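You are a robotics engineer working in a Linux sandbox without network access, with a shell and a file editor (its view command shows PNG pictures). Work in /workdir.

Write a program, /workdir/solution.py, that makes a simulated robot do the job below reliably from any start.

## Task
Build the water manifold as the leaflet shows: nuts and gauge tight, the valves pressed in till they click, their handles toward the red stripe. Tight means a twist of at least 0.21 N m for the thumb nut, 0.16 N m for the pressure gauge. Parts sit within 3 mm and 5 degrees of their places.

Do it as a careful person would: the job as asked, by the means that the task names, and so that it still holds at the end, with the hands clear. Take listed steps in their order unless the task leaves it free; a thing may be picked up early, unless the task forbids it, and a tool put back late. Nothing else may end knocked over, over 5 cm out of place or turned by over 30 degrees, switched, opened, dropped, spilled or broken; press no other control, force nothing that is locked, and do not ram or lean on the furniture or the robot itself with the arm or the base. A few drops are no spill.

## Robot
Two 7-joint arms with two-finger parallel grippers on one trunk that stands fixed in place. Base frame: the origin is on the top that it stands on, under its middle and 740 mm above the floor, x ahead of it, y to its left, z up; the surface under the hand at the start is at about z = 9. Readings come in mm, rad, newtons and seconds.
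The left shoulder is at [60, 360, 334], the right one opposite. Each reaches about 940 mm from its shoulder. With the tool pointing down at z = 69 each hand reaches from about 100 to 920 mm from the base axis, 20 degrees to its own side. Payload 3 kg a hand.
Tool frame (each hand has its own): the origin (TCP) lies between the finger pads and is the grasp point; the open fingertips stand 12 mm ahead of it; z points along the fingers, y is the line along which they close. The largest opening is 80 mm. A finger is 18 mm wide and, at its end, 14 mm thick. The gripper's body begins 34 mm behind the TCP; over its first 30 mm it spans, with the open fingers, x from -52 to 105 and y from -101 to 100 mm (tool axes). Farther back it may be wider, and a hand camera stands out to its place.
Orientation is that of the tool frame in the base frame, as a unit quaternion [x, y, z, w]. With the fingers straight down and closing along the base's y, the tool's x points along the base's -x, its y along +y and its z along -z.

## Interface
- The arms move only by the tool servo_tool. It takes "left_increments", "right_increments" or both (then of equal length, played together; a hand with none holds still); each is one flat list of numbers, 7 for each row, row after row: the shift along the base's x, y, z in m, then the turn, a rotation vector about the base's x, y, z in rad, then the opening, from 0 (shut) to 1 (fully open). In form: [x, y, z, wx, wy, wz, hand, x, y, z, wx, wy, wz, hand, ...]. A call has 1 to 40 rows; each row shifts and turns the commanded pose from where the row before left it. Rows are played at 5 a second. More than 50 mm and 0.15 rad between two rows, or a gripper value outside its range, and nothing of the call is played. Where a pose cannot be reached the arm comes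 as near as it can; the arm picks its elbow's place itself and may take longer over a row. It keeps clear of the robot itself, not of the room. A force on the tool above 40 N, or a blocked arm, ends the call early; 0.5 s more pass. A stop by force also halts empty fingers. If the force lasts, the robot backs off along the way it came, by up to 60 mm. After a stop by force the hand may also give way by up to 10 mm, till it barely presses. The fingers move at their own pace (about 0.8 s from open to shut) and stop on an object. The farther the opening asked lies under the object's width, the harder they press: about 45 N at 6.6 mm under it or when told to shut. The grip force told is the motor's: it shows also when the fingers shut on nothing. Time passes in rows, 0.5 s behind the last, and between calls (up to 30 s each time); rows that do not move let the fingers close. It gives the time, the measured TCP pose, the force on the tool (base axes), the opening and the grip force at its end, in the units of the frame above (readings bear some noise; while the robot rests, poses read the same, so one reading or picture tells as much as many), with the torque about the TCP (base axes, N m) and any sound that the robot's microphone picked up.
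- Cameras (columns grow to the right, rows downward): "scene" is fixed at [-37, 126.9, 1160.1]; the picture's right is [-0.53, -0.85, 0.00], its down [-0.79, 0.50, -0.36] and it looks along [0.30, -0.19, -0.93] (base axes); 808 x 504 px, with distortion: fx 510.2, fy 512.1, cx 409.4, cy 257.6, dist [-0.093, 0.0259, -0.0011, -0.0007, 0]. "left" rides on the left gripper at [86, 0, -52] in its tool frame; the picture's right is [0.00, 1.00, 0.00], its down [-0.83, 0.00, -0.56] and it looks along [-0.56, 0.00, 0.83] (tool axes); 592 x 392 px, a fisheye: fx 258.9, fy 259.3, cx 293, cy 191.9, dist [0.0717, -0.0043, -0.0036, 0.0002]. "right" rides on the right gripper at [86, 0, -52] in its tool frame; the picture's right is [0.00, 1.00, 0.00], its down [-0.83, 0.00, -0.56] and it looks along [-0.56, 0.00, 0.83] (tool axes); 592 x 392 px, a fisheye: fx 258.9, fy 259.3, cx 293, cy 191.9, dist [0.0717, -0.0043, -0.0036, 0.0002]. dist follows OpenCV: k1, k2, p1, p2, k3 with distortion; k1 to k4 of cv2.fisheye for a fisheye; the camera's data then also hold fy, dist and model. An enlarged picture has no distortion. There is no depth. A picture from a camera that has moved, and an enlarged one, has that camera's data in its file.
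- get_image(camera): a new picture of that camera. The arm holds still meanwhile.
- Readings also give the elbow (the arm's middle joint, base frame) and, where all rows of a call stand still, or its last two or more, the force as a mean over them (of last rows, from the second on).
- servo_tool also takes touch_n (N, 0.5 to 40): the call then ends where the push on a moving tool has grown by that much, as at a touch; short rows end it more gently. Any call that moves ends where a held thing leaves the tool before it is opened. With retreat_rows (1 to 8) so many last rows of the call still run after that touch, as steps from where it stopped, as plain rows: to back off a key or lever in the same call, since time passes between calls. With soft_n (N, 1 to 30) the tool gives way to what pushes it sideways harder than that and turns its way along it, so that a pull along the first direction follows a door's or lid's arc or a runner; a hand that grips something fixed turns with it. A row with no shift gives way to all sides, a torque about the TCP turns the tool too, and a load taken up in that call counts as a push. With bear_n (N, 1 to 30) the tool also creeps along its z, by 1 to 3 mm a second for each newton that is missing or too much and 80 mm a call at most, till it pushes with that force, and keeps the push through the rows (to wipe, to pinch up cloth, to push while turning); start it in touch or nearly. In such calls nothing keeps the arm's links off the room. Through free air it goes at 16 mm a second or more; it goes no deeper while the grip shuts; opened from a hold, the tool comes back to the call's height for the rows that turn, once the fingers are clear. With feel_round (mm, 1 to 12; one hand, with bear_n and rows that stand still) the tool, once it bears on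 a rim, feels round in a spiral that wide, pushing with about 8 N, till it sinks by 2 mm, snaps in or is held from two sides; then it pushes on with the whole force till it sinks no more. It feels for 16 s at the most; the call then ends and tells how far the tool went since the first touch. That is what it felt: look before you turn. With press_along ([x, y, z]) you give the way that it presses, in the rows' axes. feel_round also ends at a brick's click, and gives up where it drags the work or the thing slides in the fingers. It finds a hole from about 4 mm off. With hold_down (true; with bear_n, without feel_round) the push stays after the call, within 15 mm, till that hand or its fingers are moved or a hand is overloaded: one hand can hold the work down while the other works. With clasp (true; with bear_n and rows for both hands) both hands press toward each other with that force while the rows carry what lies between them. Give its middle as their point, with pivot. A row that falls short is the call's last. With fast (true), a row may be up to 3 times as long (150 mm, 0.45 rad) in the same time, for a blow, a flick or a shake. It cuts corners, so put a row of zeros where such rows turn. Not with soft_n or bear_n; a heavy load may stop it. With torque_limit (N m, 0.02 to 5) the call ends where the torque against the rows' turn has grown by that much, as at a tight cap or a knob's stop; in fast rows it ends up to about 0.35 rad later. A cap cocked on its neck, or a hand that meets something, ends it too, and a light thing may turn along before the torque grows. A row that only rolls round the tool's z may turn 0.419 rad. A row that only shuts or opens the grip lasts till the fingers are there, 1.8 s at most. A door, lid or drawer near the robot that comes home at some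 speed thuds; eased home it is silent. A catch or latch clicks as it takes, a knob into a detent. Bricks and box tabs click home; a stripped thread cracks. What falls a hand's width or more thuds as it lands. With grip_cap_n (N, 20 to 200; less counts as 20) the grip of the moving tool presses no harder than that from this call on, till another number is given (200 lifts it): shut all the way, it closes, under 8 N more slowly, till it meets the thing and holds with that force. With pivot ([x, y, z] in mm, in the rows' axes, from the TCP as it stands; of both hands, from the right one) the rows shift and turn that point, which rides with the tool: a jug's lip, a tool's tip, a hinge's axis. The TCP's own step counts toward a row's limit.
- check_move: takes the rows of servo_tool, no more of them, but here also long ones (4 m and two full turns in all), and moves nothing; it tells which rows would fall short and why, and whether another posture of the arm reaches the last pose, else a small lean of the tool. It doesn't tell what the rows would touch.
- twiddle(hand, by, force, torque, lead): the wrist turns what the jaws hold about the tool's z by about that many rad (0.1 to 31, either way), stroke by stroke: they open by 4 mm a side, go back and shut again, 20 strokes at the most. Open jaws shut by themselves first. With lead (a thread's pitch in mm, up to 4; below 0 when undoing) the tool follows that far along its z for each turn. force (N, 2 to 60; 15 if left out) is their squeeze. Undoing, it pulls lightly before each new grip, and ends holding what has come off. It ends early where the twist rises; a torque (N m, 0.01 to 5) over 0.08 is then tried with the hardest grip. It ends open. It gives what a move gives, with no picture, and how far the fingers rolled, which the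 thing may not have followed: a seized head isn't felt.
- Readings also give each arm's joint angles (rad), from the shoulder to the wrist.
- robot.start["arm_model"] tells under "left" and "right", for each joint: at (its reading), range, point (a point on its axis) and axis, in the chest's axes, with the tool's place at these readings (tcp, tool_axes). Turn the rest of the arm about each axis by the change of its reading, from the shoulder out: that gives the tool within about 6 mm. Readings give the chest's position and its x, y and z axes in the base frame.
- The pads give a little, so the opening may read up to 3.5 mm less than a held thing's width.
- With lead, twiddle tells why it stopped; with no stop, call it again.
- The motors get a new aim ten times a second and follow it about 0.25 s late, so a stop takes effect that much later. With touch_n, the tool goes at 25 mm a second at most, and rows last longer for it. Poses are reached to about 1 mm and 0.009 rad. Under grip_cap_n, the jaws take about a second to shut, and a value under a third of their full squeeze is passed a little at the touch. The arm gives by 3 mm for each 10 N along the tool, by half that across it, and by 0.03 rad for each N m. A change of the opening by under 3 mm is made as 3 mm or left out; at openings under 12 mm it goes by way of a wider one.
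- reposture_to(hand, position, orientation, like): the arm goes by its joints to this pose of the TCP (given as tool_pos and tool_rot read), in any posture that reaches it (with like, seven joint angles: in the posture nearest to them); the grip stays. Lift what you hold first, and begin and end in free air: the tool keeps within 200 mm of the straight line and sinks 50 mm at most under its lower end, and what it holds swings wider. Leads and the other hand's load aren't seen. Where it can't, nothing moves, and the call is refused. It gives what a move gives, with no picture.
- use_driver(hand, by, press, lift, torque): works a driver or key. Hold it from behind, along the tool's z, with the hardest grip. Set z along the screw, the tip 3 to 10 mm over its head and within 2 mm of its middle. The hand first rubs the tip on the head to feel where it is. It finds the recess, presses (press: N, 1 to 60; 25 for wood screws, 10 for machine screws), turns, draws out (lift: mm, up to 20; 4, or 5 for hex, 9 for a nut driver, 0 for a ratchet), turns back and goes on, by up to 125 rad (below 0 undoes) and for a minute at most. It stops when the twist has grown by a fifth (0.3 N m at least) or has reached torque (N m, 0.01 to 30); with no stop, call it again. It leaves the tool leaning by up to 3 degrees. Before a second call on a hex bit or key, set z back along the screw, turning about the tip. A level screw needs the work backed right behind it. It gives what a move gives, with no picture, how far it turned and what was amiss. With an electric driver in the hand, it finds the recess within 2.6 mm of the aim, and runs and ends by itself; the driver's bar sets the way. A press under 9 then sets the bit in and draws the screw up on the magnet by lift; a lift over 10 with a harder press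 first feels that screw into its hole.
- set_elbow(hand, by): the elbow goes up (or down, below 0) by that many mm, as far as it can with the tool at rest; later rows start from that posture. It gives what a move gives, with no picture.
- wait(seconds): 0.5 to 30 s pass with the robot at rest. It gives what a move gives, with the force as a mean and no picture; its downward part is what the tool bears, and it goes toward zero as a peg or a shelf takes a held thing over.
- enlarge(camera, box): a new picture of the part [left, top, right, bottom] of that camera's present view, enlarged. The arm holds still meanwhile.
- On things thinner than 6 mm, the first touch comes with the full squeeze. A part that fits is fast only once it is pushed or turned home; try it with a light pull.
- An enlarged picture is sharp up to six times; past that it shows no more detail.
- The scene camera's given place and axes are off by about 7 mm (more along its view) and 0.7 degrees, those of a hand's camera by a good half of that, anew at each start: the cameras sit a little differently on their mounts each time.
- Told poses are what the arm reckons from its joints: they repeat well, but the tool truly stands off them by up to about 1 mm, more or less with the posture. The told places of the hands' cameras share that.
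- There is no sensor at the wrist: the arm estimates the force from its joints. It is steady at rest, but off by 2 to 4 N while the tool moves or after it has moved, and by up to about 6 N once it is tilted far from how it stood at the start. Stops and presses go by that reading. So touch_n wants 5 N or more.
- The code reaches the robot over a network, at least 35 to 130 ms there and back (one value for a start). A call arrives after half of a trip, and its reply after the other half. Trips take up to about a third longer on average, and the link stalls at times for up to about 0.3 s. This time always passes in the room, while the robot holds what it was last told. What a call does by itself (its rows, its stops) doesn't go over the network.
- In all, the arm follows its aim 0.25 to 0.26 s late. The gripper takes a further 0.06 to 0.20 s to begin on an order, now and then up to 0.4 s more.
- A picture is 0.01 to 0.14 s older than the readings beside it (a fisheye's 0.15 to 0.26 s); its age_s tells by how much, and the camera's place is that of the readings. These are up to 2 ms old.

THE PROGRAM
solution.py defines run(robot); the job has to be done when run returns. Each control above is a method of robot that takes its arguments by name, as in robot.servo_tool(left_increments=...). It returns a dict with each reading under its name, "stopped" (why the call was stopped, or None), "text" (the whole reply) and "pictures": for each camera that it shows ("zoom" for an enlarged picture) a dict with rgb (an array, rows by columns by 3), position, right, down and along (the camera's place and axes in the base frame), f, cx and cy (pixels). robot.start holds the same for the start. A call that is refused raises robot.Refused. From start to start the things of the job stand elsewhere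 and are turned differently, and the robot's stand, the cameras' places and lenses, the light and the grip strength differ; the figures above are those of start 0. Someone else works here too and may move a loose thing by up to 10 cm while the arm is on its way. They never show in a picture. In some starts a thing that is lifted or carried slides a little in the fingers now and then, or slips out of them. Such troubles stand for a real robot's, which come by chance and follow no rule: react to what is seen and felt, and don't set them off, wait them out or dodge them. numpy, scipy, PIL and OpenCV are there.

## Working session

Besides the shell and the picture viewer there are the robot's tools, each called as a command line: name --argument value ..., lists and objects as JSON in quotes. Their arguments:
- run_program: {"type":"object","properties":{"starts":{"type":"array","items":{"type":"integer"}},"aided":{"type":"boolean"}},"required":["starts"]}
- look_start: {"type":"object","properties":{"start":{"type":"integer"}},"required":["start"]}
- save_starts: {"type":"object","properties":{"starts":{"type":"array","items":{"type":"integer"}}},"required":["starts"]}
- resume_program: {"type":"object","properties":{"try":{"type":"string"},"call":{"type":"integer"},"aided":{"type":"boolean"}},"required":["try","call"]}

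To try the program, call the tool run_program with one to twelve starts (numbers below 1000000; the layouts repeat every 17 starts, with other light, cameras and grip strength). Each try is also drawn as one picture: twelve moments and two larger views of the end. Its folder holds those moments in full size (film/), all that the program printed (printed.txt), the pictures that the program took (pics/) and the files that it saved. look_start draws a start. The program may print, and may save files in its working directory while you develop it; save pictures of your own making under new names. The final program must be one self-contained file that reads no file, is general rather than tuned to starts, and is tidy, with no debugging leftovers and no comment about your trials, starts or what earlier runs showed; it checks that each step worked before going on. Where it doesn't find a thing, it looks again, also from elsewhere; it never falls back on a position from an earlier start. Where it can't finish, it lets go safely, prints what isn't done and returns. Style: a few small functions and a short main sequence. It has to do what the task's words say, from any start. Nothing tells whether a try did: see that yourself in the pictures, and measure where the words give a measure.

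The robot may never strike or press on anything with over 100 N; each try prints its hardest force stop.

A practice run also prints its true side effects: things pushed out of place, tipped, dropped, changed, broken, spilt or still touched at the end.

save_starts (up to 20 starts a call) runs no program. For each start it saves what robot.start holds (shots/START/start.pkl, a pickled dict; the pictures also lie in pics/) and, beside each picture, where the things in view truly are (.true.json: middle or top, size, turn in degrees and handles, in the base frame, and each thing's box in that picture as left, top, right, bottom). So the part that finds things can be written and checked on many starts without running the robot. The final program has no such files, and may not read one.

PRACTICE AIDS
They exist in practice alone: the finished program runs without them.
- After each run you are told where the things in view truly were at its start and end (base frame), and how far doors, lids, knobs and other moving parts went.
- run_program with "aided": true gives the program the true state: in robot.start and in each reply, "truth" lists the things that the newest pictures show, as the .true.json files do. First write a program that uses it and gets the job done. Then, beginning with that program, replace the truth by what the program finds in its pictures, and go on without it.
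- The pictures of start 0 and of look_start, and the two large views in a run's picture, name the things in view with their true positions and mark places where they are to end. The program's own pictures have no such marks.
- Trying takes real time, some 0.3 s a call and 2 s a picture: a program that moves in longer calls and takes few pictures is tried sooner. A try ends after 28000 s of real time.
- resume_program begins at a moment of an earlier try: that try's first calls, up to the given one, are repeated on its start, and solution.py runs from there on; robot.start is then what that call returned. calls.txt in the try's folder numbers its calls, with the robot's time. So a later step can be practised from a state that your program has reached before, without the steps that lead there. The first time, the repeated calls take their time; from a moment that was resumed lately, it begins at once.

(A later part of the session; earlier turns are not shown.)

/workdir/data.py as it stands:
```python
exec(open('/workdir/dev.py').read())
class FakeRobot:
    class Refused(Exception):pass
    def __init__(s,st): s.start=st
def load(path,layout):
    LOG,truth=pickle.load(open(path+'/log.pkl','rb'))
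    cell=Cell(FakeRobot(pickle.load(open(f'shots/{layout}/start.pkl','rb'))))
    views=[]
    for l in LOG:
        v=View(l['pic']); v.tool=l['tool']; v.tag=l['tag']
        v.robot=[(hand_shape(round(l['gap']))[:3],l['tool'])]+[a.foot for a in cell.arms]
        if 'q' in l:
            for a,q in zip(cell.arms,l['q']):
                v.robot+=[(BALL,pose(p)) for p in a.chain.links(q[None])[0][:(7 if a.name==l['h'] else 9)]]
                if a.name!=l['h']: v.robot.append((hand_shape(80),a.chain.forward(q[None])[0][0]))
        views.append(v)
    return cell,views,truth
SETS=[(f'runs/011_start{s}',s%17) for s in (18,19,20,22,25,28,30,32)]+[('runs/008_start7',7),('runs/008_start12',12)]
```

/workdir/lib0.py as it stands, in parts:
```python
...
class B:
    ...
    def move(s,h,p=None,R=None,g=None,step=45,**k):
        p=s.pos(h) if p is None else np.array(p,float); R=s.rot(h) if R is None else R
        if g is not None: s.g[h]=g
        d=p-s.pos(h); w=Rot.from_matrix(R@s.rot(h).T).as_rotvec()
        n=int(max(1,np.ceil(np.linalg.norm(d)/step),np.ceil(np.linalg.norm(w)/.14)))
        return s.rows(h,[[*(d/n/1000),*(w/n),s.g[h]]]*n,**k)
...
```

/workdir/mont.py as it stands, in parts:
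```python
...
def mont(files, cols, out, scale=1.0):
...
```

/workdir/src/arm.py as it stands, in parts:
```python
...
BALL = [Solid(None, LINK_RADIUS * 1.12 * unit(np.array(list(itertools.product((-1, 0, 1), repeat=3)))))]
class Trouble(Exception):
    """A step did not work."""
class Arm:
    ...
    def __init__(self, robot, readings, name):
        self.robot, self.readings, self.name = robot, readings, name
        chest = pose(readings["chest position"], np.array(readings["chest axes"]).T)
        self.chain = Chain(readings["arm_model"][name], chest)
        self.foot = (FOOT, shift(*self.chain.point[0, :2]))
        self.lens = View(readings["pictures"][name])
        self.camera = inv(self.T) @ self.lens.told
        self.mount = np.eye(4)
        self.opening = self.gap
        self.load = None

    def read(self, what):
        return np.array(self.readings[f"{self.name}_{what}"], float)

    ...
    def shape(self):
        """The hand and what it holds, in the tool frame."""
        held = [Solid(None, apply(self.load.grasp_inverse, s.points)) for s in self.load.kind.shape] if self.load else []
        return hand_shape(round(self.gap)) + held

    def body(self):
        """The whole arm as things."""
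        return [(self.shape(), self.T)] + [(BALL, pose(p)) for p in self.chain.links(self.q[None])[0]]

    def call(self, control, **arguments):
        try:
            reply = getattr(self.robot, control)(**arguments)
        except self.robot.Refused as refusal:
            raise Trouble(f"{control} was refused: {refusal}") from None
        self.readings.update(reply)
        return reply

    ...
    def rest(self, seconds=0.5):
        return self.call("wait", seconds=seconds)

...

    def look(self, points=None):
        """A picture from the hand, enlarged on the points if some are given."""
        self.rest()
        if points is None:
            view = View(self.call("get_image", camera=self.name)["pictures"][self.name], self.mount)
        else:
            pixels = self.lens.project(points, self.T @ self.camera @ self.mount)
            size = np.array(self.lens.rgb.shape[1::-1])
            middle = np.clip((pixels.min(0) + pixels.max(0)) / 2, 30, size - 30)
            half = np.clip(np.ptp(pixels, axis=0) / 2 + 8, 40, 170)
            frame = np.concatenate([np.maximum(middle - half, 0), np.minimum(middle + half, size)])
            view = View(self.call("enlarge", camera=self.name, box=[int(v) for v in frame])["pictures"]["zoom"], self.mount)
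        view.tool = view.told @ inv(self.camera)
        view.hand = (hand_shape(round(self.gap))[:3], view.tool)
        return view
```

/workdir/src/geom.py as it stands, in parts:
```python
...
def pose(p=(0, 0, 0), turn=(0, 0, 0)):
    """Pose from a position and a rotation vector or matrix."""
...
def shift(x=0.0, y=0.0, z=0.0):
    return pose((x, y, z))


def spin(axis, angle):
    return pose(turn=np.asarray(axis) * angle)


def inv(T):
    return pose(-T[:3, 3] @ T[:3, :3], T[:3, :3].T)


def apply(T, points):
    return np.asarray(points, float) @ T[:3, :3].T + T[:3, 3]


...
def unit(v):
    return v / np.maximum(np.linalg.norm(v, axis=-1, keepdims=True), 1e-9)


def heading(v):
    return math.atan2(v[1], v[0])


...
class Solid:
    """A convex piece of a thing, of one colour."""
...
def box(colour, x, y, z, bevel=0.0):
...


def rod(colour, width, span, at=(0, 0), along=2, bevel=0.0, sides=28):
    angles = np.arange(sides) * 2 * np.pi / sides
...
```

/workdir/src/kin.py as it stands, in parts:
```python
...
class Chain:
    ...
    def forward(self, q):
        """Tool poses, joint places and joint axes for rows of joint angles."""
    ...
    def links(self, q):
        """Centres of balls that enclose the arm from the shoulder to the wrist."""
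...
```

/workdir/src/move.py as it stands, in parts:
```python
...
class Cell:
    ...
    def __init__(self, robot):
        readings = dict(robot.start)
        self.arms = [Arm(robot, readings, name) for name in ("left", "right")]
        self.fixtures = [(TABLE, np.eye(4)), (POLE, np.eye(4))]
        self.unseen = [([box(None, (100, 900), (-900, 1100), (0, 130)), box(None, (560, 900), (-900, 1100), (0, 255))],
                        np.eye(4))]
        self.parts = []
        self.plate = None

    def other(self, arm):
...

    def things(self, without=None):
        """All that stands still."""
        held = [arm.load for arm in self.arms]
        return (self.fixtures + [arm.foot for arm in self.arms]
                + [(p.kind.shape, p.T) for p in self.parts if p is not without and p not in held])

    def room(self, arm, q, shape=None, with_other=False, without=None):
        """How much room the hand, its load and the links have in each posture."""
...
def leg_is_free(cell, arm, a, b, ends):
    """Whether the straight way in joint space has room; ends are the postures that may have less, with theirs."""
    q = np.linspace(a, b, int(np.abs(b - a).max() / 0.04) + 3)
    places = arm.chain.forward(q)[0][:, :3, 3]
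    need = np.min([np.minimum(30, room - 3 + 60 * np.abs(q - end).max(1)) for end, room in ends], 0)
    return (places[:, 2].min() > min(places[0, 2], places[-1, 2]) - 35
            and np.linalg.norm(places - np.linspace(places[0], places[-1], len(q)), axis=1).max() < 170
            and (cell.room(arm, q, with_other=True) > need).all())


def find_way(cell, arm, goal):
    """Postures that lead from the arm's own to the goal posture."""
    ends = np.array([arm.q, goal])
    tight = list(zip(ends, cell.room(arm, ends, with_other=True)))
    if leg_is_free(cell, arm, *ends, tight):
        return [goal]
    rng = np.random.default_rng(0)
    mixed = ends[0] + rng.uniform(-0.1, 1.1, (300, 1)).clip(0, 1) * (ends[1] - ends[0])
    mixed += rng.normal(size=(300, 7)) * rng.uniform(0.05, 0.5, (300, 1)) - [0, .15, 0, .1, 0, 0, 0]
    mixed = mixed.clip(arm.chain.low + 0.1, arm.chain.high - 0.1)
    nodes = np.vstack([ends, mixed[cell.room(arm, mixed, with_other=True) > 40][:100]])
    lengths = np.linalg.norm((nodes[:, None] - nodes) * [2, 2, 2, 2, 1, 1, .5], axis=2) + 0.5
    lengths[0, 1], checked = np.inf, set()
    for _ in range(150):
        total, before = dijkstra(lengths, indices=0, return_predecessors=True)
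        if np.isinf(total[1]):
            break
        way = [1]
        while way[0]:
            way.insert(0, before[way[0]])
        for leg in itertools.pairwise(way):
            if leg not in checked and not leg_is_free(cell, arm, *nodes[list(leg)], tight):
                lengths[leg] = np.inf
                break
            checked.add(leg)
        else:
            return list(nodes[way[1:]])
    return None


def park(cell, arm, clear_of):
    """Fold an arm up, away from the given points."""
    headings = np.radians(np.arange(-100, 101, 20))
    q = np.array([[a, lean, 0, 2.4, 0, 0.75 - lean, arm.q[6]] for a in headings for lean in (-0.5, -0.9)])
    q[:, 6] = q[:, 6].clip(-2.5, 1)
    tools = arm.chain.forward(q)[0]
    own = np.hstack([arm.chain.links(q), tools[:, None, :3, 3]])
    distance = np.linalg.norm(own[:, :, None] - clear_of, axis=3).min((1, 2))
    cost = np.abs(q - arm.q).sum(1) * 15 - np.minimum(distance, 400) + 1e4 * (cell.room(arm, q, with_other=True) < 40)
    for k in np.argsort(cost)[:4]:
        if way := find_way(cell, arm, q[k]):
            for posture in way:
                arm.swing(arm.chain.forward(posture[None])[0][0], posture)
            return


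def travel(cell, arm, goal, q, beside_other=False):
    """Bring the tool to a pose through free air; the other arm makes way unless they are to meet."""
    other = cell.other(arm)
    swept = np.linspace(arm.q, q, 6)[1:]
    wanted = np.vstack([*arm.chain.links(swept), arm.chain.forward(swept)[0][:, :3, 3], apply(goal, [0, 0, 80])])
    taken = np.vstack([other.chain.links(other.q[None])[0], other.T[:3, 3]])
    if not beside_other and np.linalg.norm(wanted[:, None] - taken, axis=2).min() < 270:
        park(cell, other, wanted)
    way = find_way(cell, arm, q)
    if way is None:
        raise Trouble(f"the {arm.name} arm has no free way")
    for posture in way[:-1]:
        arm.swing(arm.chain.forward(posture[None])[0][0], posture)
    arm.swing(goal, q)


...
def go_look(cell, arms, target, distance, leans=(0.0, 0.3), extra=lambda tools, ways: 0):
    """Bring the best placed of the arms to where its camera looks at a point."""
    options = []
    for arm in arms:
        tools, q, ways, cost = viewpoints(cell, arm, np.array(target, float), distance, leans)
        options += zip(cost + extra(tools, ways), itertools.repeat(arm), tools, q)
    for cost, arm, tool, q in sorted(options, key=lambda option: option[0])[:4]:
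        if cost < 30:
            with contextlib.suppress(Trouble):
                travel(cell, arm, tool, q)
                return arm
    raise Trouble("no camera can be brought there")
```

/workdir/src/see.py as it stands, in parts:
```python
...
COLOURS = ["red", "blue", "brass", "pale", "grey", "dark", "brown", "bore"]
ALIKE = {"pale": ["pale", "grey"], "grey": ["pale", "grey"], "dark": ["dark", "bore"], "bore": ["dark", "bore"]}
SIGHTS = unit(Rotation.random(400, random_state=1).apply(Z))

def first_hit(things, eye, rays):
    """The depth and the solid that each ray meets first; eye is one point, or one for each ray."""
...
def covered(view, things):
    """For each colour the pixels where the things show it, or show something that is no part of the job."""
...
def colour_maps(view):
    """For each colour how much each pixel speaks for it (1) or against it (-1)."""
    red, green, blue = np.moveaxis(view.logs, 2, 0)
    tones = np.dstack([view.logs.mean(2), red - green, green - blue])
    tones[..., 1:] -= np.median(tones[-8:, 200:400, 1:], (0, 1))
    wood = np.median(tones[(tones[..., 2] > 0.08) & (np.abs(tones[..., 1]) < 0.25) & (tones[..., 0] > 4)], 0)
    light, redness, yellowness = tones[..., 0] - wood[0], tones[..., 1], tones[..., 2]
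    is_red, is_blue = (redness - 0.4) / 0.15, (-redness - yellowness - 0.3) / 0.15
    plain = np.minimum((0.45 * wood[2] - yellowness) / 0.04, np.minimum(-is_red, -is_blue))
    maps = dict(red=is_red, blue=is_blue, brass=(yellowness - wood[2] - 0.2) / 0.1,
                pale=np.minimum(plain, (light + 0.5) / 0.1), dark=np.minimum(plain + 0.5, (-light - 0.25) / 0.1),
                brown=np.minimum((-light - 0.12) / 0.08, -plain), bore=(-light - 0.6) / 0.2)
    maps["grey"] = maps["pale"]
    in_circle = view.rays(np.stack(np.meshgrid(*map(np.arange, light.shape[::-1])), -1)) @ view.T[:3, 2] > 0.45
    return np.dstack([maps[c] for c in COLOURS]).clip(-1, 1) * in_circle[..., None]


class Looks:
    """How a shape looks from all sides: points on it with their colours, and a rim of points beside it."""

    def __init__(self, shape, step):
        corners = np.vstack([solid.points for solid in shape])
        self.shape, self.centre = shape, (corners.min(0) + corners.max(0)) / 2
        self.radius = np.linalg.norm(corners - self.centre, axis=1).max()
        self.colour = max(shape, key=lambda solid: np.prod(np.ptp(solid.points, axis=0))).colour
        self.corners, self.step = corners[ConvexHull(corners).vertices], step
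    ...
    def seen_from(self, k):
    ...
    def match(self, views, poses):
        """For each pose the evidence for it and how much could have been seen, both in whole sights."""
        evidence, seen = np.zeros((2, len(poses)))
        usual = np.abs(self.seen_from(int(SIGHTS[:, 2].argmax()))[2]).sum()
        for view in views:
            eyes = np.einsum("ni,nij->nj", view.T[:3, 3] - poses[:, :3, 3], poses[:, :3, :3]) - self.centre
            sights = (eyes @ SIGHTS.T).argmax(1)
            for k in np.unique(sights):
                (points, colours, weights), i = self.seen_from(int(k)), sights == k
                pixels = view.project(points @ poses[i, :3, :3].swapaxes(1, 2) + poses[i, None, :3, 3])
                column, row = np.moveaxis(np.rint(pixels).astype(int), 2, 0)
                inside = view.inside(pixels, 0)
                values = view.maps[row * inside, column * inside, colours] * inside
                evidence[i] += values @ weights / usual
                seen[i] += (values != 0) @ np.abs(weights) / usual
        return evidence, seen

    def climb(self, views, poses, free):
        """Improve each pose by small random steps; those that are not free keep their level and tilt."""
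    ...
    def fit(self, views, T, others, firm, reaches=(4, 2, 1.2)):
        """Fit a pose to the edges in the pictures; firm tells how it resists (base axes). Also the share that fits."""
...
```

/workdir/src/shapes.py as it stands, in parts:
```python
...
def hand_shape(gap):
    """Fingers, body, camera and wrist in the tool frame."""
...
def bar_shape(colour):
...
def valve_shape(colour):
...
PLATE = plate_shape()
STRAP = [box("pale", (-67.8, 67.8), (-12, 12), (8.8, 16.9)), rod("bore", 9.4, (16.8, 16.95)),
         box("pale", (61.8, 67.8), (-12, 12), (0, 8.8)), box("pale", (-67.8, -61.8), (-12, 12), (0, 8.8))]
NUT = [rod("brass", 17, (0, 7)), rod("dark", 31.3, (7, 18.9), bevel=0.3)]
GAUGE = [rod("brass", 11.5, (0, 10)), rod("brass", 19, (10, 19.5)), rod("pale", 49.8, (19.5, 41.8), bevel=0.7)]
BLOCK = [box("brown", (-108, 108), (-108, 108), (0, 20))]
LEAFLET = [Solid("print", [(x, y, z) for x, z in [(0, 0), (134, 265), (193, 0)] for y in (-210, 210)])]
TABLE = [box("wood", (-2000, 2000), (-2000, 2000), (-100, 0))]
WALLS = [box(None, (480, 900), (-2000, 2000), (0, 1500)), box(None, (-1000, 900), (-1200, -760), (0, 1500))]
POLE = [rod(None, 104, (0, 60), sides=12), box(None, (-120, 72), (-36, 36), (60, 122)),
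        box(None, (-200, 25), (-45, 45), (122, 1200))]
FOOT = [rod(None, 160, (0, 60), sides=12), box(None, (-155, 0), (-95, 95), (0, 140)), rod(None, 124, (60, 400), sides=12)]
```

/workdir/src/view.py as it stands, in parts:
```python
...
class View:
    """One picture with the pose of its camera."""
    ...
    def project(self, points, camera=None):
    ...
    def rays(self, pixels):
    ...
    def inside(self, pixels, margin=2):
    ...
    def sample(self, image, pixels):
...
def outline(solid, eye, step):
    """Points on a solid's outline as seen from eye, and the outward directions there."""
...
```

View /tmp/m.png

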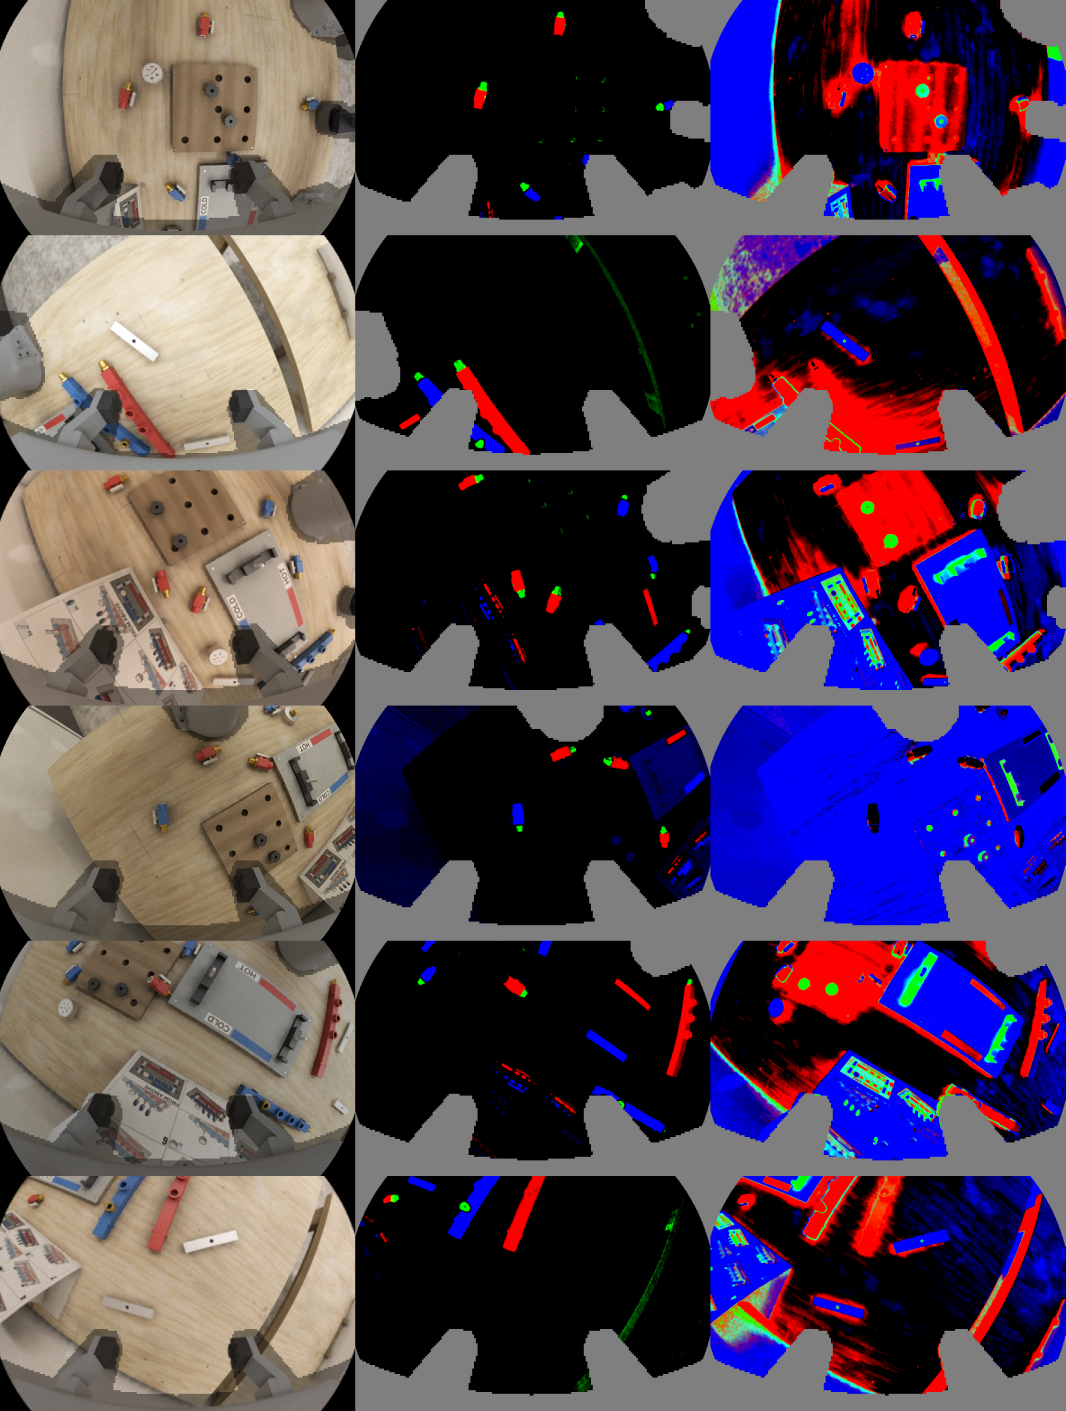

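```bash
cd /workdir && python3 - <<'E'
s=open('src/see.py').read()
a=s.index("    red, green, blue = np.moveaxis"); b=s.index("class Looks")
s=s[:a]+'''    red, green, blue = np.moveaxis(view.logs, 2, 0)
    tones = np.dstack([view.logs.mean(2), red - green, green - blue])
    lit = tones[tones[..., 0] > np.median(tones[..., 0]) - 0.3]
    wood = np.median(lit[lit[:, 2] > np.percentile(lit[:, 2], 97) - 0.13], 0)
    light, redness, yellowness = np.moveaxis(tones - wood, 2, 0)
    is_red, is_blue = (redness - 0.3) / 0.15, (-redness - yellowness - 0.55) / 0.15
    plain = np.minimum((-yellowness - 0.085) / 0.04, np.minimum(-is_red, -is_blue))
    maps = dict(red=is_red, blue=is_blue, brass=(yellowness - 0.2) / 0.1, bore=(-light - 0.6) / 0.2,
                pale=np.minimum(plain, (light + 0.5) / 0.1), dark=np.minimum(plain + 0.5, (-light - 0.25) / 0.1),
                brown=np.minimum((redness - light / 3 - 0.1) / 0.05, -plain))
    maps["grey"] = maps["pale"]
    in_circle = view.rays(np.stack(np.meshgrid(*map(np.arange, light.shape[::-1])), -1)) @ view.T[:3, 2] > 0.45
    return np.dstack([maps[c] for c in COLOURS]).clip(-1, 1) * in_circle[..., None]


'''+s[b:]
open('src/see.py','w').write(s)
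E
cat > src/find.py <<'E'


# ---------------------------------------------------------------- finding things

LEVEL = np.diag([.05, .05, 30, 30, 30, .05])
LOOSE = np.eye(6) * 0.1


def mask_known(views, things):
    """Let the pictures speak only of what the things do not explain."""
    for view in views:
        view.maps = colour_maps(view) * ~covered(view, things + view.robot)


def rest_poses(looks, ups, places, turns=24):
    """Poses of a shape lying with one of the ups upward, its middle over each place, turned all ways."""
    poses = []
    for up in ups:
        tilt = pose(turn=Rotation.align_vectors([Z], [up])[0].as_matrix())
        centre, lowest = apply(tilt, looks.centre), apply(tilt, looks.corners)[:, 2].min()
        poses += [spin(Z, k * 2 * np.pi / turns) @ shift(-centre[0], -centre[1], -lowest) @ tilt for k in range(turns)]
    return (np.array([pose(place) for place in places])[:, None] @ poses).reshape(-1, 4, 4)


def best_pose(looks, views, poses, free=False, keep=10):
    """The best match from the given beginnings: pose, evidence, and its share of what could be seen."""
    poses = poses[np.argsort(-looks.match(views, poses)[0])[:keep]]
    poses = looks.climb(views, poses, np.full(len(poses), free))
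    evidence, seen = looks.match(views, poses)
    k = evidence.argmax()
    return poses[k], evidence[k], evidence[k] / max(seen[k], 0.5)


def grid(middle, reach, step):
    xs, ys = (np.arange(-r, r + 1, step) for r in reach)
    return np.stack(np.broadcast_arrays(xs[:, None], ys, 0), -1) + middle


def find_fixture(shape, step, views, places, headings):
    looks = Looks(shape, step)
    poses = np.array([pose(place, Z * angle) for place in places.reshape(-1, 3) for angle in np.radians(headings)])
    T, _, share = best_pose(looks, views, poses)
    if share < 0.25:
        raise Trouble("a fixture is not to be seen")
    return T, share


def likely_places(colour, views, middle, reach):
    """Places about which the pictures show most of a colour."""
    points = grid(middle, reach, 4)
    votes = np.zeros(points.shape[:2])
    for height in (14, 32, 60):
        total, weight = np.zeros((2, *points.shape[:2]))
        for view in views:
            pixels = view.project(points + Z * height)
            value = view.sample(view.maps[..., COLOURS.index(colour)].copy(), pixels) * view.inside(pixels)
            nearness = (300 / np.linalg.norm(points - view.T[:3, 3], axis=2)) ** 4
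            total, weight = total + value * nearness, weight + (value != 0) * nearness
        shown = ndimage.gaussian_filter(np.maximum(total / (weight + 0.03), 0), 2)
        votes = np.maximum(votes, shown - 0.7 * ndimage.gaussian_filter(shown, 8) - height / 1000)
    peaks = (votes == ndimage.maximum_filter(votes, 7)) & (votes > 0.08)
    return points[peaks][np.argsort(-votes[peaks])]
E
cat > /tmp/a.py <<'E'
exec(open('/workdir/data.py').read())
import time
out=[]
for S in SETS:
    cell,views,truth=load(*S); t=time.time()
    mask_known(views,[(POLE,np.eye(4))])
    P,sh=find_fixture(PLATE,14,views[:1],grid((330,30,0),(120,420),20),range(-30,31,10)); t1=time.time()
    P2,q=Looks(PLATE,6).fit(views,P,[],LEVEL,(10,6,4))
    mask_known(views,[(POLE,np.eye(4)),(PLATE,P2),(WALLS,P2)])
    B,sb=find_fixture(BLOCK,14,views,grid(apply(P2,(66,-335,0)),(60,60),20),(-10,0,10))
    B2,qb=Looks(BLOCK,8).fit(views,B,[(PLATE,P2)],LEVEL,(10,6,4))
    L,sl=find_fixture(LEAFLET,24,views,grid(apply(P2,(250,0,0)),(100,140),20),range(-20,21,10))
    lf=[t for t in truth if 'leaflet' in t['name']][0]
    d=lambda T:'%6.1f %6.1f %5.1f'%(*T[:2,3],np.degrees(heading(T[:3,0])))
    print(S[1],'plate',d(P),'%.2f'%sh,d(P2),'%.2f'%q,'block',d(inv(P2)@B),'%.2f'%sb,d(inv(P2)@B2),'%.2f'%qb,'leaf',d(L@shift(96)),'%.2f'%sl,lf['centre'][:2],lf['yaw']+90,'%.1f %.1f'%(t1-t,time.time()-t1))
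    pickle.dump((P2,B2,L),open(f'/tmp/fix{S[1]}.pkl','wb'))
E
python3 /tmp/a.py
```

```text
1 plate  334.0  300.2   1.9 0.72  338.6  310.6   0.7 0.57 block   61.1 -332.6  -1.2 0.62   60.3 -334.4  -0.4 0.48 leaf  697.9  398.3   2.0 0.48 [703.0, 399.0] 0.0 1.4 3.1
2 plate  285.6  -41.6  -1.3 0.83  286.5  -44.4  -0.6 0.51 block   73.3 -333.9  -1.2 0.49   72.7 -334.9  -0.0 0.33 leaf  655.5  -57.6   4.5 0.41 [658.0, -52.0] 2.0 1.5 3.0
3 plate  286.1   59.1  -1.0 0.89  288.1   57.7   0.1 0.55 block   66.2 -336.3  -0.4 0.47   63.4 -339.8  -0.0 0.44 leaf  655.4   61.7   2.4 0.51 [656.0, 58.0] 0.0 1.4 3.1
5 plate  343.4 -196.8   2.2 0.74  343.4 -193.5   0.4 0.40 block   58.0 -334.3   2.8 0.70   55.1 -333.2   0.1 0.43 leaf  712.6 -261.1  -4.7 0.46 [698.0, -263.0] -2.0 1.5 3.1
8 plate  342.3  -93.9   0.4 0.78  341.5  -88.7   0.0 0.62 block   65.0 -341.0  -1.3 0.54   62.7 -336.6   0.2 0.67 leaf  676.6 -124.4  18.4 0.47 [661.0, -108.0] 11.0 1.4 3.0
11 plate  335.1  304.3  -0.4 0.73  334.5  306.5  -0.3 0.53 block   64.0 -328.8  -0.9 0.66   63.0 -334.5  -0.1 0.47 leaf  672.3  329.8  -1.0 0.54 [672.0, 323.0] -1.0 1.3 3.1
13 plate  287.7  110.9  -0.6 0.89  287.5  111.4  -0.2 0.53 block   73.4 -325.3  -2.0 0.52   71.4 -332.6  -3.4 0.20 leaf  634.5   61.2   1.4 0.53 [635.0, 57.0] 0.0 1.4 3.1
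15 plate  336.0  -85.3  -5.8 0.65  337.8  -89.2  -1.3 0.39 block   69.3 -340.0   4.0 0.61   68.3 -335.7   4.1 0.24 leaf  684.7  -79.2  -2.0 0.31 [687.0, -71.0] -4.0 1.4 3.0Traceback (most recent call last):
  File "/tmp/a.py", line 13, in <module>
    lf=[t for t in truth if 'leaflet' in t['name']][0]
       ~~~~~~~~~~~~~~~~~~~~~~~~~~~~~~~~~~~~~~~~~~~~^^^
IndexError: list index out of range
```

```bash
cd /workdir && python3 - <<'E'
s=open('src/see.py').read()
s=s.replace('''            sights = (eyes @ SIGHTS.T).argmax(1)
            for k in np.unique(sights):
                (points, colours, weights), i = self.seen_from(int(k)), sights == k
''','''            sights, distance = (eyes @ SIGHTS.T).argmax(1), np.linalg.norm(eyes, axis=1)
            worth = np.clip((500 + self.radius - distance) / 120, 0, 1)
            for k in np.unique(sights[worth > 0]):
                (points, colours, weights), i = self.seen_from(int(k)), (sights == k) & (worth > 0)
''').replace("values @ weights / usual","values @ weights * worth[i] / usual").replace("(values != 0) @ np.abs(weights) / usual","(values != 0) @ np.abs(weights) * worth[i] / usual")
s=s.replace("SIGHTS = unit(Rotation.random(400, random_state=1).apply(Z))","""SIGHTS = np.array([(math.cos(2.4 * k) * math.sqrt(1 - z * z), math.sin(2.4 * k) * math.sqrt(1 - z * z), z)
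                   for k, z in enumerate(np.linspace(1, -1, 160))])""").replace("self.seen_from(int(SIGHTS[:, 2].argmax()))","self.seen_from(0)")
open('src/see.py','w').write(s)
E
cat >> src/find.py <<'E'


def search(kind, views, others, middle, reach):
    """The pose of the best matching part of a kind within reach of middle, or None."""
    places = likely_places(kind.colour, views, middle, reach)[:24]
    if not len(places):
        return None
    floors = [(solids[:1], T) for solids, T in others if solids is TABLE or solids is BLOCK or solids is PLATE]
    places[:, 2] = 300 - first_hit(floors, places + 300 * Z, np.tile(-Z, (len(places), 1)))[0]
    T, evidence, share = best_pose(kind, views, rest_poses(kind, kind.ups, places))
    firm = LEVEL
    if share < 0.8:
        turns = [pose(turn=R) @ pose(-kind.centre) for R in Rotation.random(500, random_state=2).as_matrix()]
        middles = [apply(T, kind.centre) * [1, 1, 0] + Z * height for height in (22, 40, 70)]
        tumbled = best_pose(kind, views, (np.array([pose(p) for p in middles])[:, None] @ turns).reshape(-1, 4, 4), True)
        if tumbled[1] > 1.15 * evidence:
            (T, evidence, share), firm = tumbled, LOOSE
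    near = sorted(views, key=lambda view: -kind.match([view], T[None])[0][0])[:3]
    T, quality = kind.fit(near, T, others, firm, (5, 3, 2.5))
    print(kind.name, apply(T, kind.centre), T[2, :3], "ev %.2f share %.2f q %.2f" % (evidence, share, quality), firm is LOOSE)
    return T if share > 0.3 else None
E
cat > /tmp/a.py <<'E'
exec(open('/workdir/data.py').read())
import time
def K(name,shape,step,ups):
    k=Looks(shape,step); k.name=name; k.ups=ups; return k
KINDS=[(K('hot water',bar_shape('red'),8,[Z,X,-X]),1),(K('cold water',bar_shape('blue'),8,[Z,X,-X]),1),(K('hot outlet',valve_shape('red'),3.5,[Y,-Y,X,Z,-Z]),3),(K('cold outlet',valve_shape('blue'),3.5,[Y,-Y,X,Z,-Z]),3),
 (K('pressure',GAUGE,4,[Z,-Z]),1),(K('clamp',STRAP,4.5,[Z,-Z,Y]),2),(K('thumb',NUT,3,[Z,-Z]),2)]
for si in map(int,sys.argv[1:]):
    S=SETS[si]; cell,views,truth=load(*S); t=time.time()
    P,B,L=pickle.load(open(f'/tmp/fix{S[1]}.pkl','rb'))
    things=[(TABLE,np.eye(4)),(POLE,np.eye(4)),(PLATE,P),(WALLS,P),(BLOCK,B),(LEAFLET,L)]
    mask_known(views,things); print('== layout',S[1])
    for kind,n in KINDS:
        for i in range(n):
            T=search(kind,views,things,P[:3,3]+[40,0,0],(340,720))
            if T is None: print('  MISSING'); continue
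            c=apply(T,kind.centre); tr=min((x for x in truth if x['name'].startswith(kind.name)),key=lambda x:np.linalg.norm(x['centre']-c))
            e=np.linalg.norm(tr['centre']-c); dt=np.degrees(np.arccos(np.clip(T[2,2],-1,1)))-tr['tilt']
            if e>10 or abs(dt)>15: print('    !!! err %.0f tilt %.0f'%(e,dt),tr['centre'],tr['tilt'])
            things.append((kind.shape,T))
            for v in views: v.maps=v.maps*~covered(v,things[-1:])
    print('time',time.time()-t)
    ims=[]
    for v in views:
        im=v.rgb[...,::-1].copy()
        for solids,T in things[1:3]+things[4:]+v.robot[1:3]:
            for s in solids:
                p,_=outline(s,apply(inv(T),v.T[:3,3]),4 if s.radius<500 else 15)
                for u in v.project(apply(T,p)): cv2.circle(im,(int(u[0]),int(u[1])),0,(0,255,0),-1)
        ims.append(im)
    mont(ims,3,f'/tmp/m{si}.png')
E
python3 /tmp/a.py 0 5
```

```text
== layout 1
hot water [358.88 648.75  22.59] [ 0. -0.  1.] ev 3.69 share 0.77 q 0.39 False
cold water [315.79 546.81  22.76] [ 0. -0.  1.] ev 3.36 share 0.66 q 0.52 False
hot outlet [513.32 366.45  12.43] [-0.  1. -0.] ev 4.30 share 0.71 q 0.40 False
hot outlet [ 425.24 -231.5    12.44] [0. 1. 0.] ev 2.93 share 0.74 q 0.57 False
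hot outlet [619.25 -52.76  12.44] [ 0.  1. -0.] ev 2.51 share 0.77 q 0.45 False
cold outlet [498.73 201.    12.43] [-0.  1. -0.] ev 3.86 share 0.63 q 0.46 False
cold outlet [353.2  102.66  32.32] [-0.02 -0.02  1.  ] ev 2.14 share 0.34 q 0.43 True
cold outlet [105.02 -41.5   12.44] [-0.  1. -0.] ev 2.36 share 0.68 q 0.42 False
pressure [ 548.97 -100.57   30.14] [0.13 0.47 0.88] ev 1.23 share 0.66 q 0.44 True
    !!! err 13 tilt 29 [555.0, -107.0, 21.0] 0
clamp [188.83 749.94   8.65] [ 0. -0.  1.] ev 1.93 share 0.73 q 0.59 False
clamp [541.79 766.64   8.68] [ 0. -0.  1.] ev 1.24 share 0.46 q 0.42 False
thumb [372.35   4.08  29.82] [-0.  0.  1.] ev 2.43 share 0.59 q 0.72 False
thumb [418.75 -64.1   29.86] [-0. -0.  1.] ev 2.16 share 0.71 q 0.76 False
time 17.596991777420044
== layout 11
hot water [198.31 575.84  22.29] [ 0. -0.  1.] ev 4.14 share 0.72 q 0.63 False
cold water [524.58 564.69  22.42] [ 0. -0.  1.] ev 3.00 share 0.68 q 0.40 False
hot outlet [163.08  71.58  12.09] [-0.  1. -0.] ev 4.81 share 0.75 q 0.58 False
hot outlet [407.87  90.94  27.73] [-0.34 -0.86  0.39] ev 4.49 share 0.49 q 0.32 True
    !!! err 5 tilt 20 [413.0, 91.0, 28.0] 47
hot outlet [ 278.66 -196.55   12.08] [-0.  1. -0.] ev 2.74 share 0.57 q 0.31 False
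cold outlet [271.34  95.91  12.09] [0. 1. 0.] ev 4.52 share 0.55 q 0.48 False
cold outlet [ 490.18 -158.52   12.08] [-0.  1. -0.] ev 1.97 share 0.38 q 0.33 False
cold outlet [ 394.63 -211.38   12.08] [0. 1. 0.] ev 1.91 share 0.37 q 0.37 False
pressure [ 571.51 -101.38   37.47] [-0.26  0.33  0.91] ev 1.24 share 0.58 q 0.30 True
    !!! err 17 tilt 25 [572.0, -105.0, 21.0] 0
clamp [170.81 690.31   8.32] [-0. -0.  1.] ev 1.69 share 0.66 q 0.29 False
clamp [380.46 869.28   8.32] [-0.  0.  1.] ev 0.95 share 0.47 q 0.32 False
thumb [460.94   9.54  29.31] [ 0. -0.  1.] ev 1.76 share 0.45 q 0.42 False
thumb [483.16 -59.63  43.97] [-0.05  0.27  0.96] ev 1.29 share 0.52 q 0.38 True
    !!! err 15 tilt 16 [486.0, -64.0, 30.0] 0
time 17.35004711151123
```

View /tmp/m0.png

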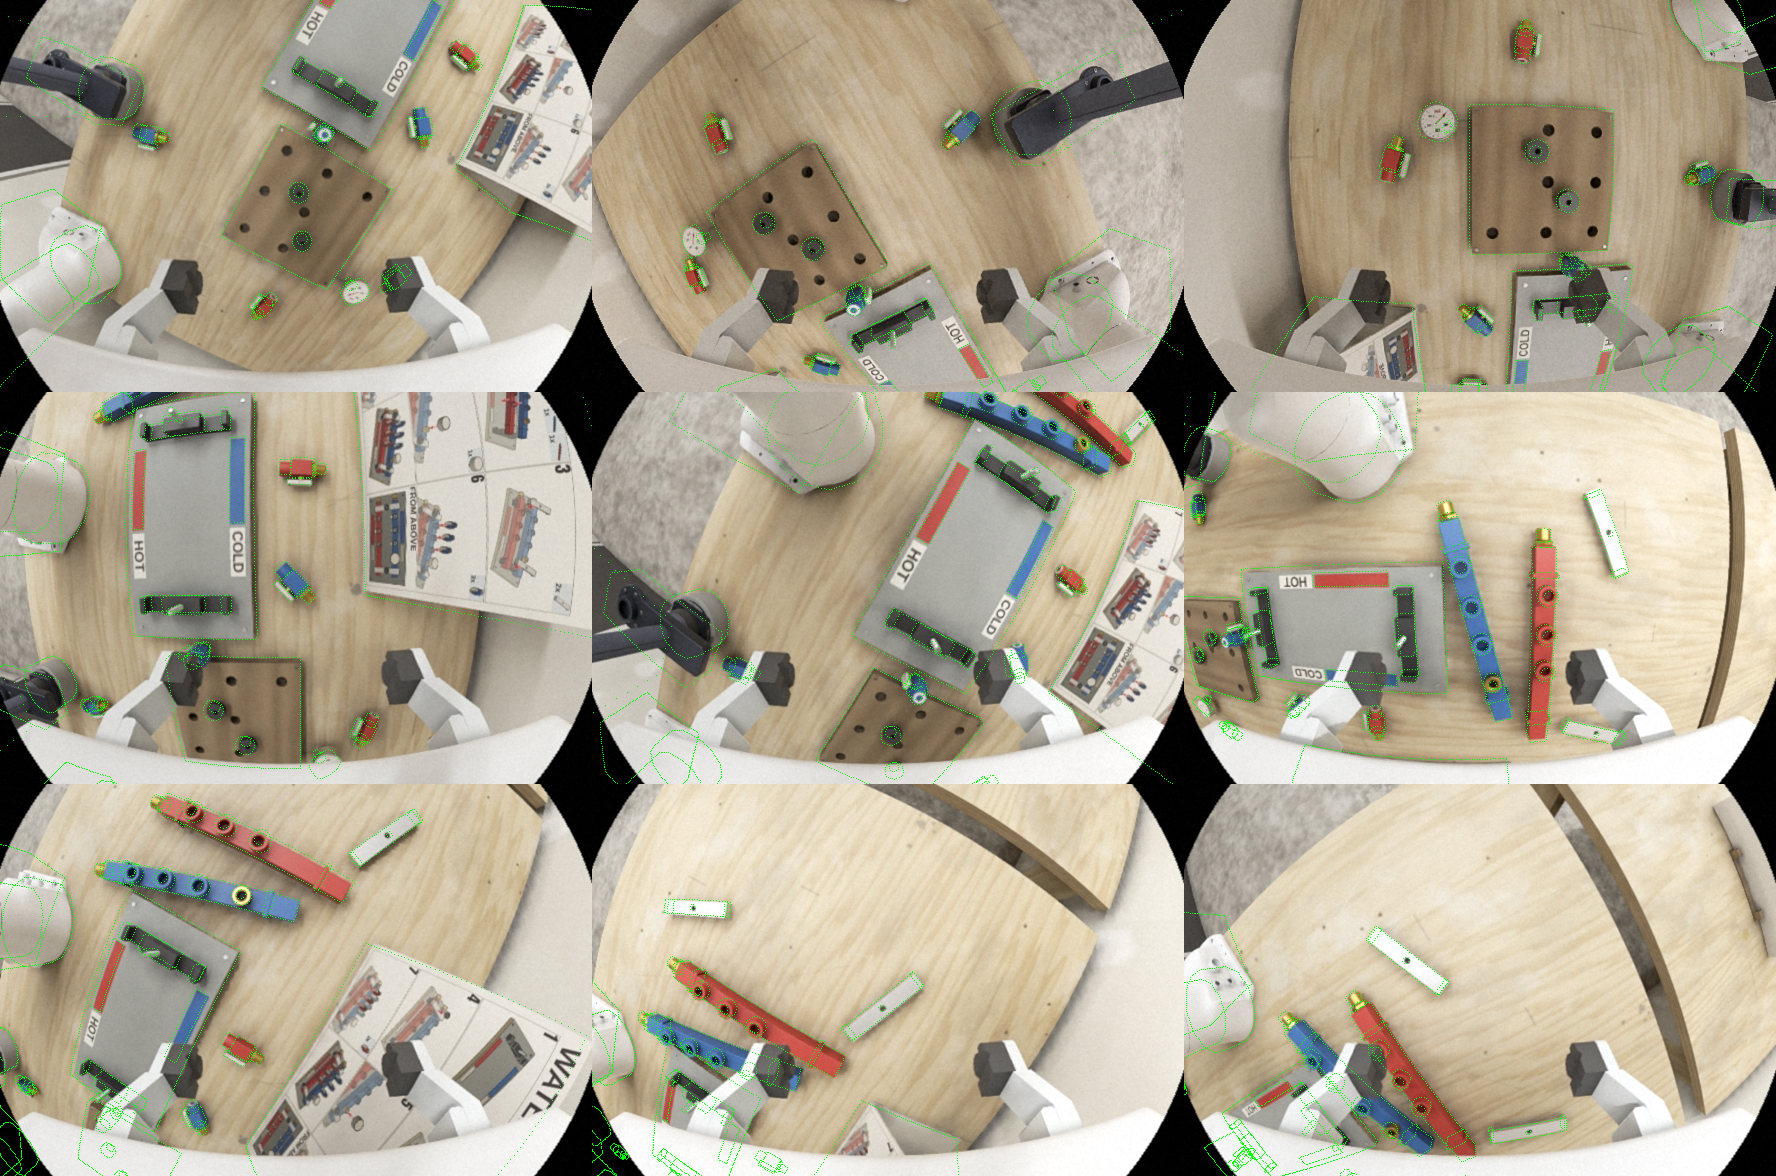

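```bash
cd /workdir
python3 - <<'E'
s=open('src/shapes.py').read()
s=s.replace("rod(None, 124, (60, 400), sides=12)]","rod(None, 124, (60, 250), sides=12),\n        rod(None, 190, (250, 410), sides=12)]")
s=s.replace("(-1200, -760)","(-1200, -800)")
open('src/shapes.py','w').write(s)

s=open('src/arm.py').read()
s=s.replace('''        held = [Solid(None, apply(self.load.grasp_inverse, s.points)) for s in self.load.kind.shape] if self.load else []
        return hand_shape(round(self.gap)) + held

    def body(self):
        """The whole arm as things."""
        return [(self.shape(), self.T)] + [(BALL, pose(p)) for p in self.chain.links(self.q[None])[0]]
''','''        return hand_shape(round(self.gap)) + (self.load.kind.bulk(inv(self.hold)) if self.load else [])

    def body(self, q=None):
        """The whole arm as things, as it stands or in the posture q."""
        q = np.array([self.q if q is None else q])
        return [(self.shape(), self.chain.forward(q)[0][0])] + [(BALL, pose(p)) for p in self.chain.links(q)[0]]
''').replace("        self.load = None\n","        self.load, self.hold = None, None\n")
a=s.index("    def look(self")
s=s[:a]+'''    def picture(self, points=None):
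        """A picture from the hand, enlarged on the points if some are given."""
        if points is None:
            return View(self.call("get_image", camera=self.name)["pictures"][self.name], self.mount)
        pixels = self.lens.project(points, self.T @ self.camera @ self.mount)
        size = np.array(self.lens.rgb.shape[1::-1])
        middle = np.clip((pixels.min(0) + pixels.max(0)) / 2, 30, size - 30)
        half = np.clip(np.ptp(pixels, axis=0) / 2 + 12, 45, 170)
        frame = np.concatenate([np.maximum(middle - half, 0), np.minimum(middle + half, size)])
        return View(self.call("enlarge", camera=self.name, box=[int(v) for v in frame])["pictures"]["zoom"], self.mount)
'''
open('src/arm.py','w').write(s)

s=open('src/move.py').read()
s=s.replace('''        self.fixtures = [(TABLE, np.eye(4)), (POLE, np.eye(4))]
        self.unseen = [([box(None, (100, 900), (-900, 1100), (0, 130)), box(None, (560, 900), (-900, 1100), (0, 255))],
                        np.eye(4))]
''','''        self.fixtures = [(TABLE, np.eye(4)), (POLE, np.eye(4))]
        self.unseen = [([box(None, (100, 900), (-900, 1100), (0, 130)), box(None, (560, 900), (-900, 1100), (0, 255))],
                        np.eye(4)), (WALLS, shift(280, min(290, self.arms[1].T[1, 3] + 670)))]
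''').replace('''for p in self.parts if p is not without and p not in held])
''','''for p in self.parts if p.T is not None and p not in [without, *held]])

    def look(self, arm, points=None):
        """A picture from a hand that knows where the robot itself is in it."""
        view = arm.picture(points)
        view.arm, view.tool, other = arm, view.told @ inv(arm.camera), self.other(arm)
        view.robot = ([(hand_shape(round(arm.gap))[:3], view.tool), (hand_shape(round(other.gap)), other.T)]
                      + arm.body()[1:8] + other.body()[1:])
        return view
''')
s=s.replace('''    if leg_is_free(cell, arm, *ends, tight):
        return [goal]
''','''    if tight[1][1] < 3:
        return None
    if leg_is_free(cell, arm, *ends, tight):
        return [goal]
''')
s=s.replace('''    headings = np.radians(np.arange(-100, 101, 20))
    q = np.array([[a, lean, 0, 2.4, 0, 0.75 - lean, arm.q[6]] for a in headings for lean in (-0.5, -0.9)])
    q[:, 6] = q[:, 6].clip(-2.5, 1)
''','''    q = np.array([[a, lean, 0, 2.4, 0, 0.75 - lean, roll] for a in np.radians(np.arange(-45, 46, 15))
                  for lean in (-0.5, -0.9) for roll in (-1.5, 0)])
    q = q[cell.room(arm, q, with_other=True) > 20]
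''').replace(" + 1e4 * (cell.room(arm, q, with_other=True) < 40)","")
s=s.replace("            return\n\n\ndef travel","            return\n\n\ndef travel")
s=s.replace("> 40][:100]","> 32][:100]").replace("np.minimum(30, room","np.minimum(25, room")
s=s.replace('''                travel(cell, arm, tool, q)
                return arm
''','''                travel(cell, arm, tool, q)
                arm.rest()
                return arm
''')
open('src/move.py','w').write(s)
E
sed -n 1,200p ba.py | head -60
```

```text
exec(open('dev.py').read())
def bbox(s): return s.points.min(0),s.points.max(0)
def adjust(items,build,dims,poses,mounts,free_pose,free_mount,reaches=(6,4,2,1.2,1),step=3,fixed=(),vsig=None,others=lambda i:[],verbose=True,dsig=5):
    """items: list of (view, pose key, mount key, [carrier T]); dims dict"""
    names=[k for k in dims if k not in fixed]
    vd=[np.zeros(6) for _ in items]
    d0=dict(dims)
    for reach in reaches:
        shape=build(dims); bb=[bbox(s) for s in shape]
        # linear map dims->bbox
        J=[]
        for k in names:
            s2=build({**dims,k:dims[k]+.05}); J.append([(np.array(bbox(s))-np.array(b))/.05 for s,b in zip(s2,bb)])
        J=np.array(J).reshape(len(names),len(shape),2,3)
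        E=[]
        for i,it in enumerate(items):
            v,pk,mk=it[:3]; C=it[3] if len(it)>3 else np.eye(4)
            v.T=v.told@mounts[mk]@pose(vd[i][:3],vd[i][3:]); T=C@poses[pk]
            es=[];ow=[]
            for j,s in enumerate(shape):
                if s.colour not in TINTS: continue
                e=find_edges(v,[s],T,[([o for o in shape if o is not s],T)]+others(i),reach,step)
                es.append(e); ow+= [j]*len(e[0])
            e=[np.concatenate([x[k] for x in es]) for k in range(4)]; ow=np.array(ow,int)
            B=np.array(bb)[ow]; fr=(e[0]-B[:,0])/(B[:,1]-B[:,0])
            E.append((e,ow,fr,C))
        pk_=list(free_pose); mk_=list(free_mount)
        def un(x):
            n=len(names); dd=x[:n]; P=dict(poses); M=dict(mounts)
            for k in pk_:
                q=x[n:n+6]*free_pose[k]; n+=6; P[k]=pose(poses[k][:3,3]+q[:3])@pose(turn=q[3:]/100)@pose(turn=poses[k][:3,:3])
            for k in mk_:
                q=x[n:n+6]; n+=6; M[k]=mounts[k]@pose(q[:3],q[3:]/100)
            V=[vd[i]+x[n+6*i:n+6*i+6]*vsig for i in range(len(items))] if vsig is not None else vd
            return dd,P,M,V
        def res(x,split=False):
            dd,P,M,V=un(x); D=np.tensordot(dd,J,1) if len(names) else np.zeros((len(shape),2,3)); out=[]
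            for i,(it,(e,ow,fr,C)) in enumerate(zip(items,E)):
                v,pk,mk=it[:3]
                pts=e[0]+D[ow,0]*(1-fr)+D[ow,1]*fr
                r=misfit(v,(pts,e[1],e[2],e[3]),C@P[pk],v.told@M[mk]@pose(V[i][:3],V[i][3:]))
                if split: out.append(r[e[3]>.5])
                else:
                    c=reach/4; out.append(e[3]*np.sign(r)*c*np.sqrt(np.log1p((r/c)**2))/.5)
            if split: return out
            out.append(x*.02); out.append((dd+[dims[k]-d0[k] for k in names])/dsig)
            if vsig is not None: out+= [q/vsig for q in V]
            return np.concatenate(out)
        n=len(names)+6*len(pk_)+6*len(mk_)+(6*len(items) if vsig is not None else 0)
        s=least_squares(res,np.zeros(n),max_nfev=8,diff_step=None)
        rs=res(s.x,True)
        dd,poses,mounts,vd=un(s.x); dims=dict(dims)
        for k,q in zip(names,dd): dims[k]+=q
        if verbose: print(reach,'med',np.round([np.median(abs(r)) if len(r) else -1 for r in rs],2))
    for i,it in enumerate(items): it[0].T=it[0].told@mounts[it[2]]@pose(vd[i][:3],vd[i][3:])
    if verbose:
        print({k:round(float(v),2) for k,v in dims.items()})
        for k in pk_: print(k,poses[k][:3,3],np.degrees(rotvec(poses[k])))
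        for k in mk_: print(k,mounts[k][:3,3],np.degrees(rotvec(mounts[k])))
    return dims,poses,mounts,vd
```

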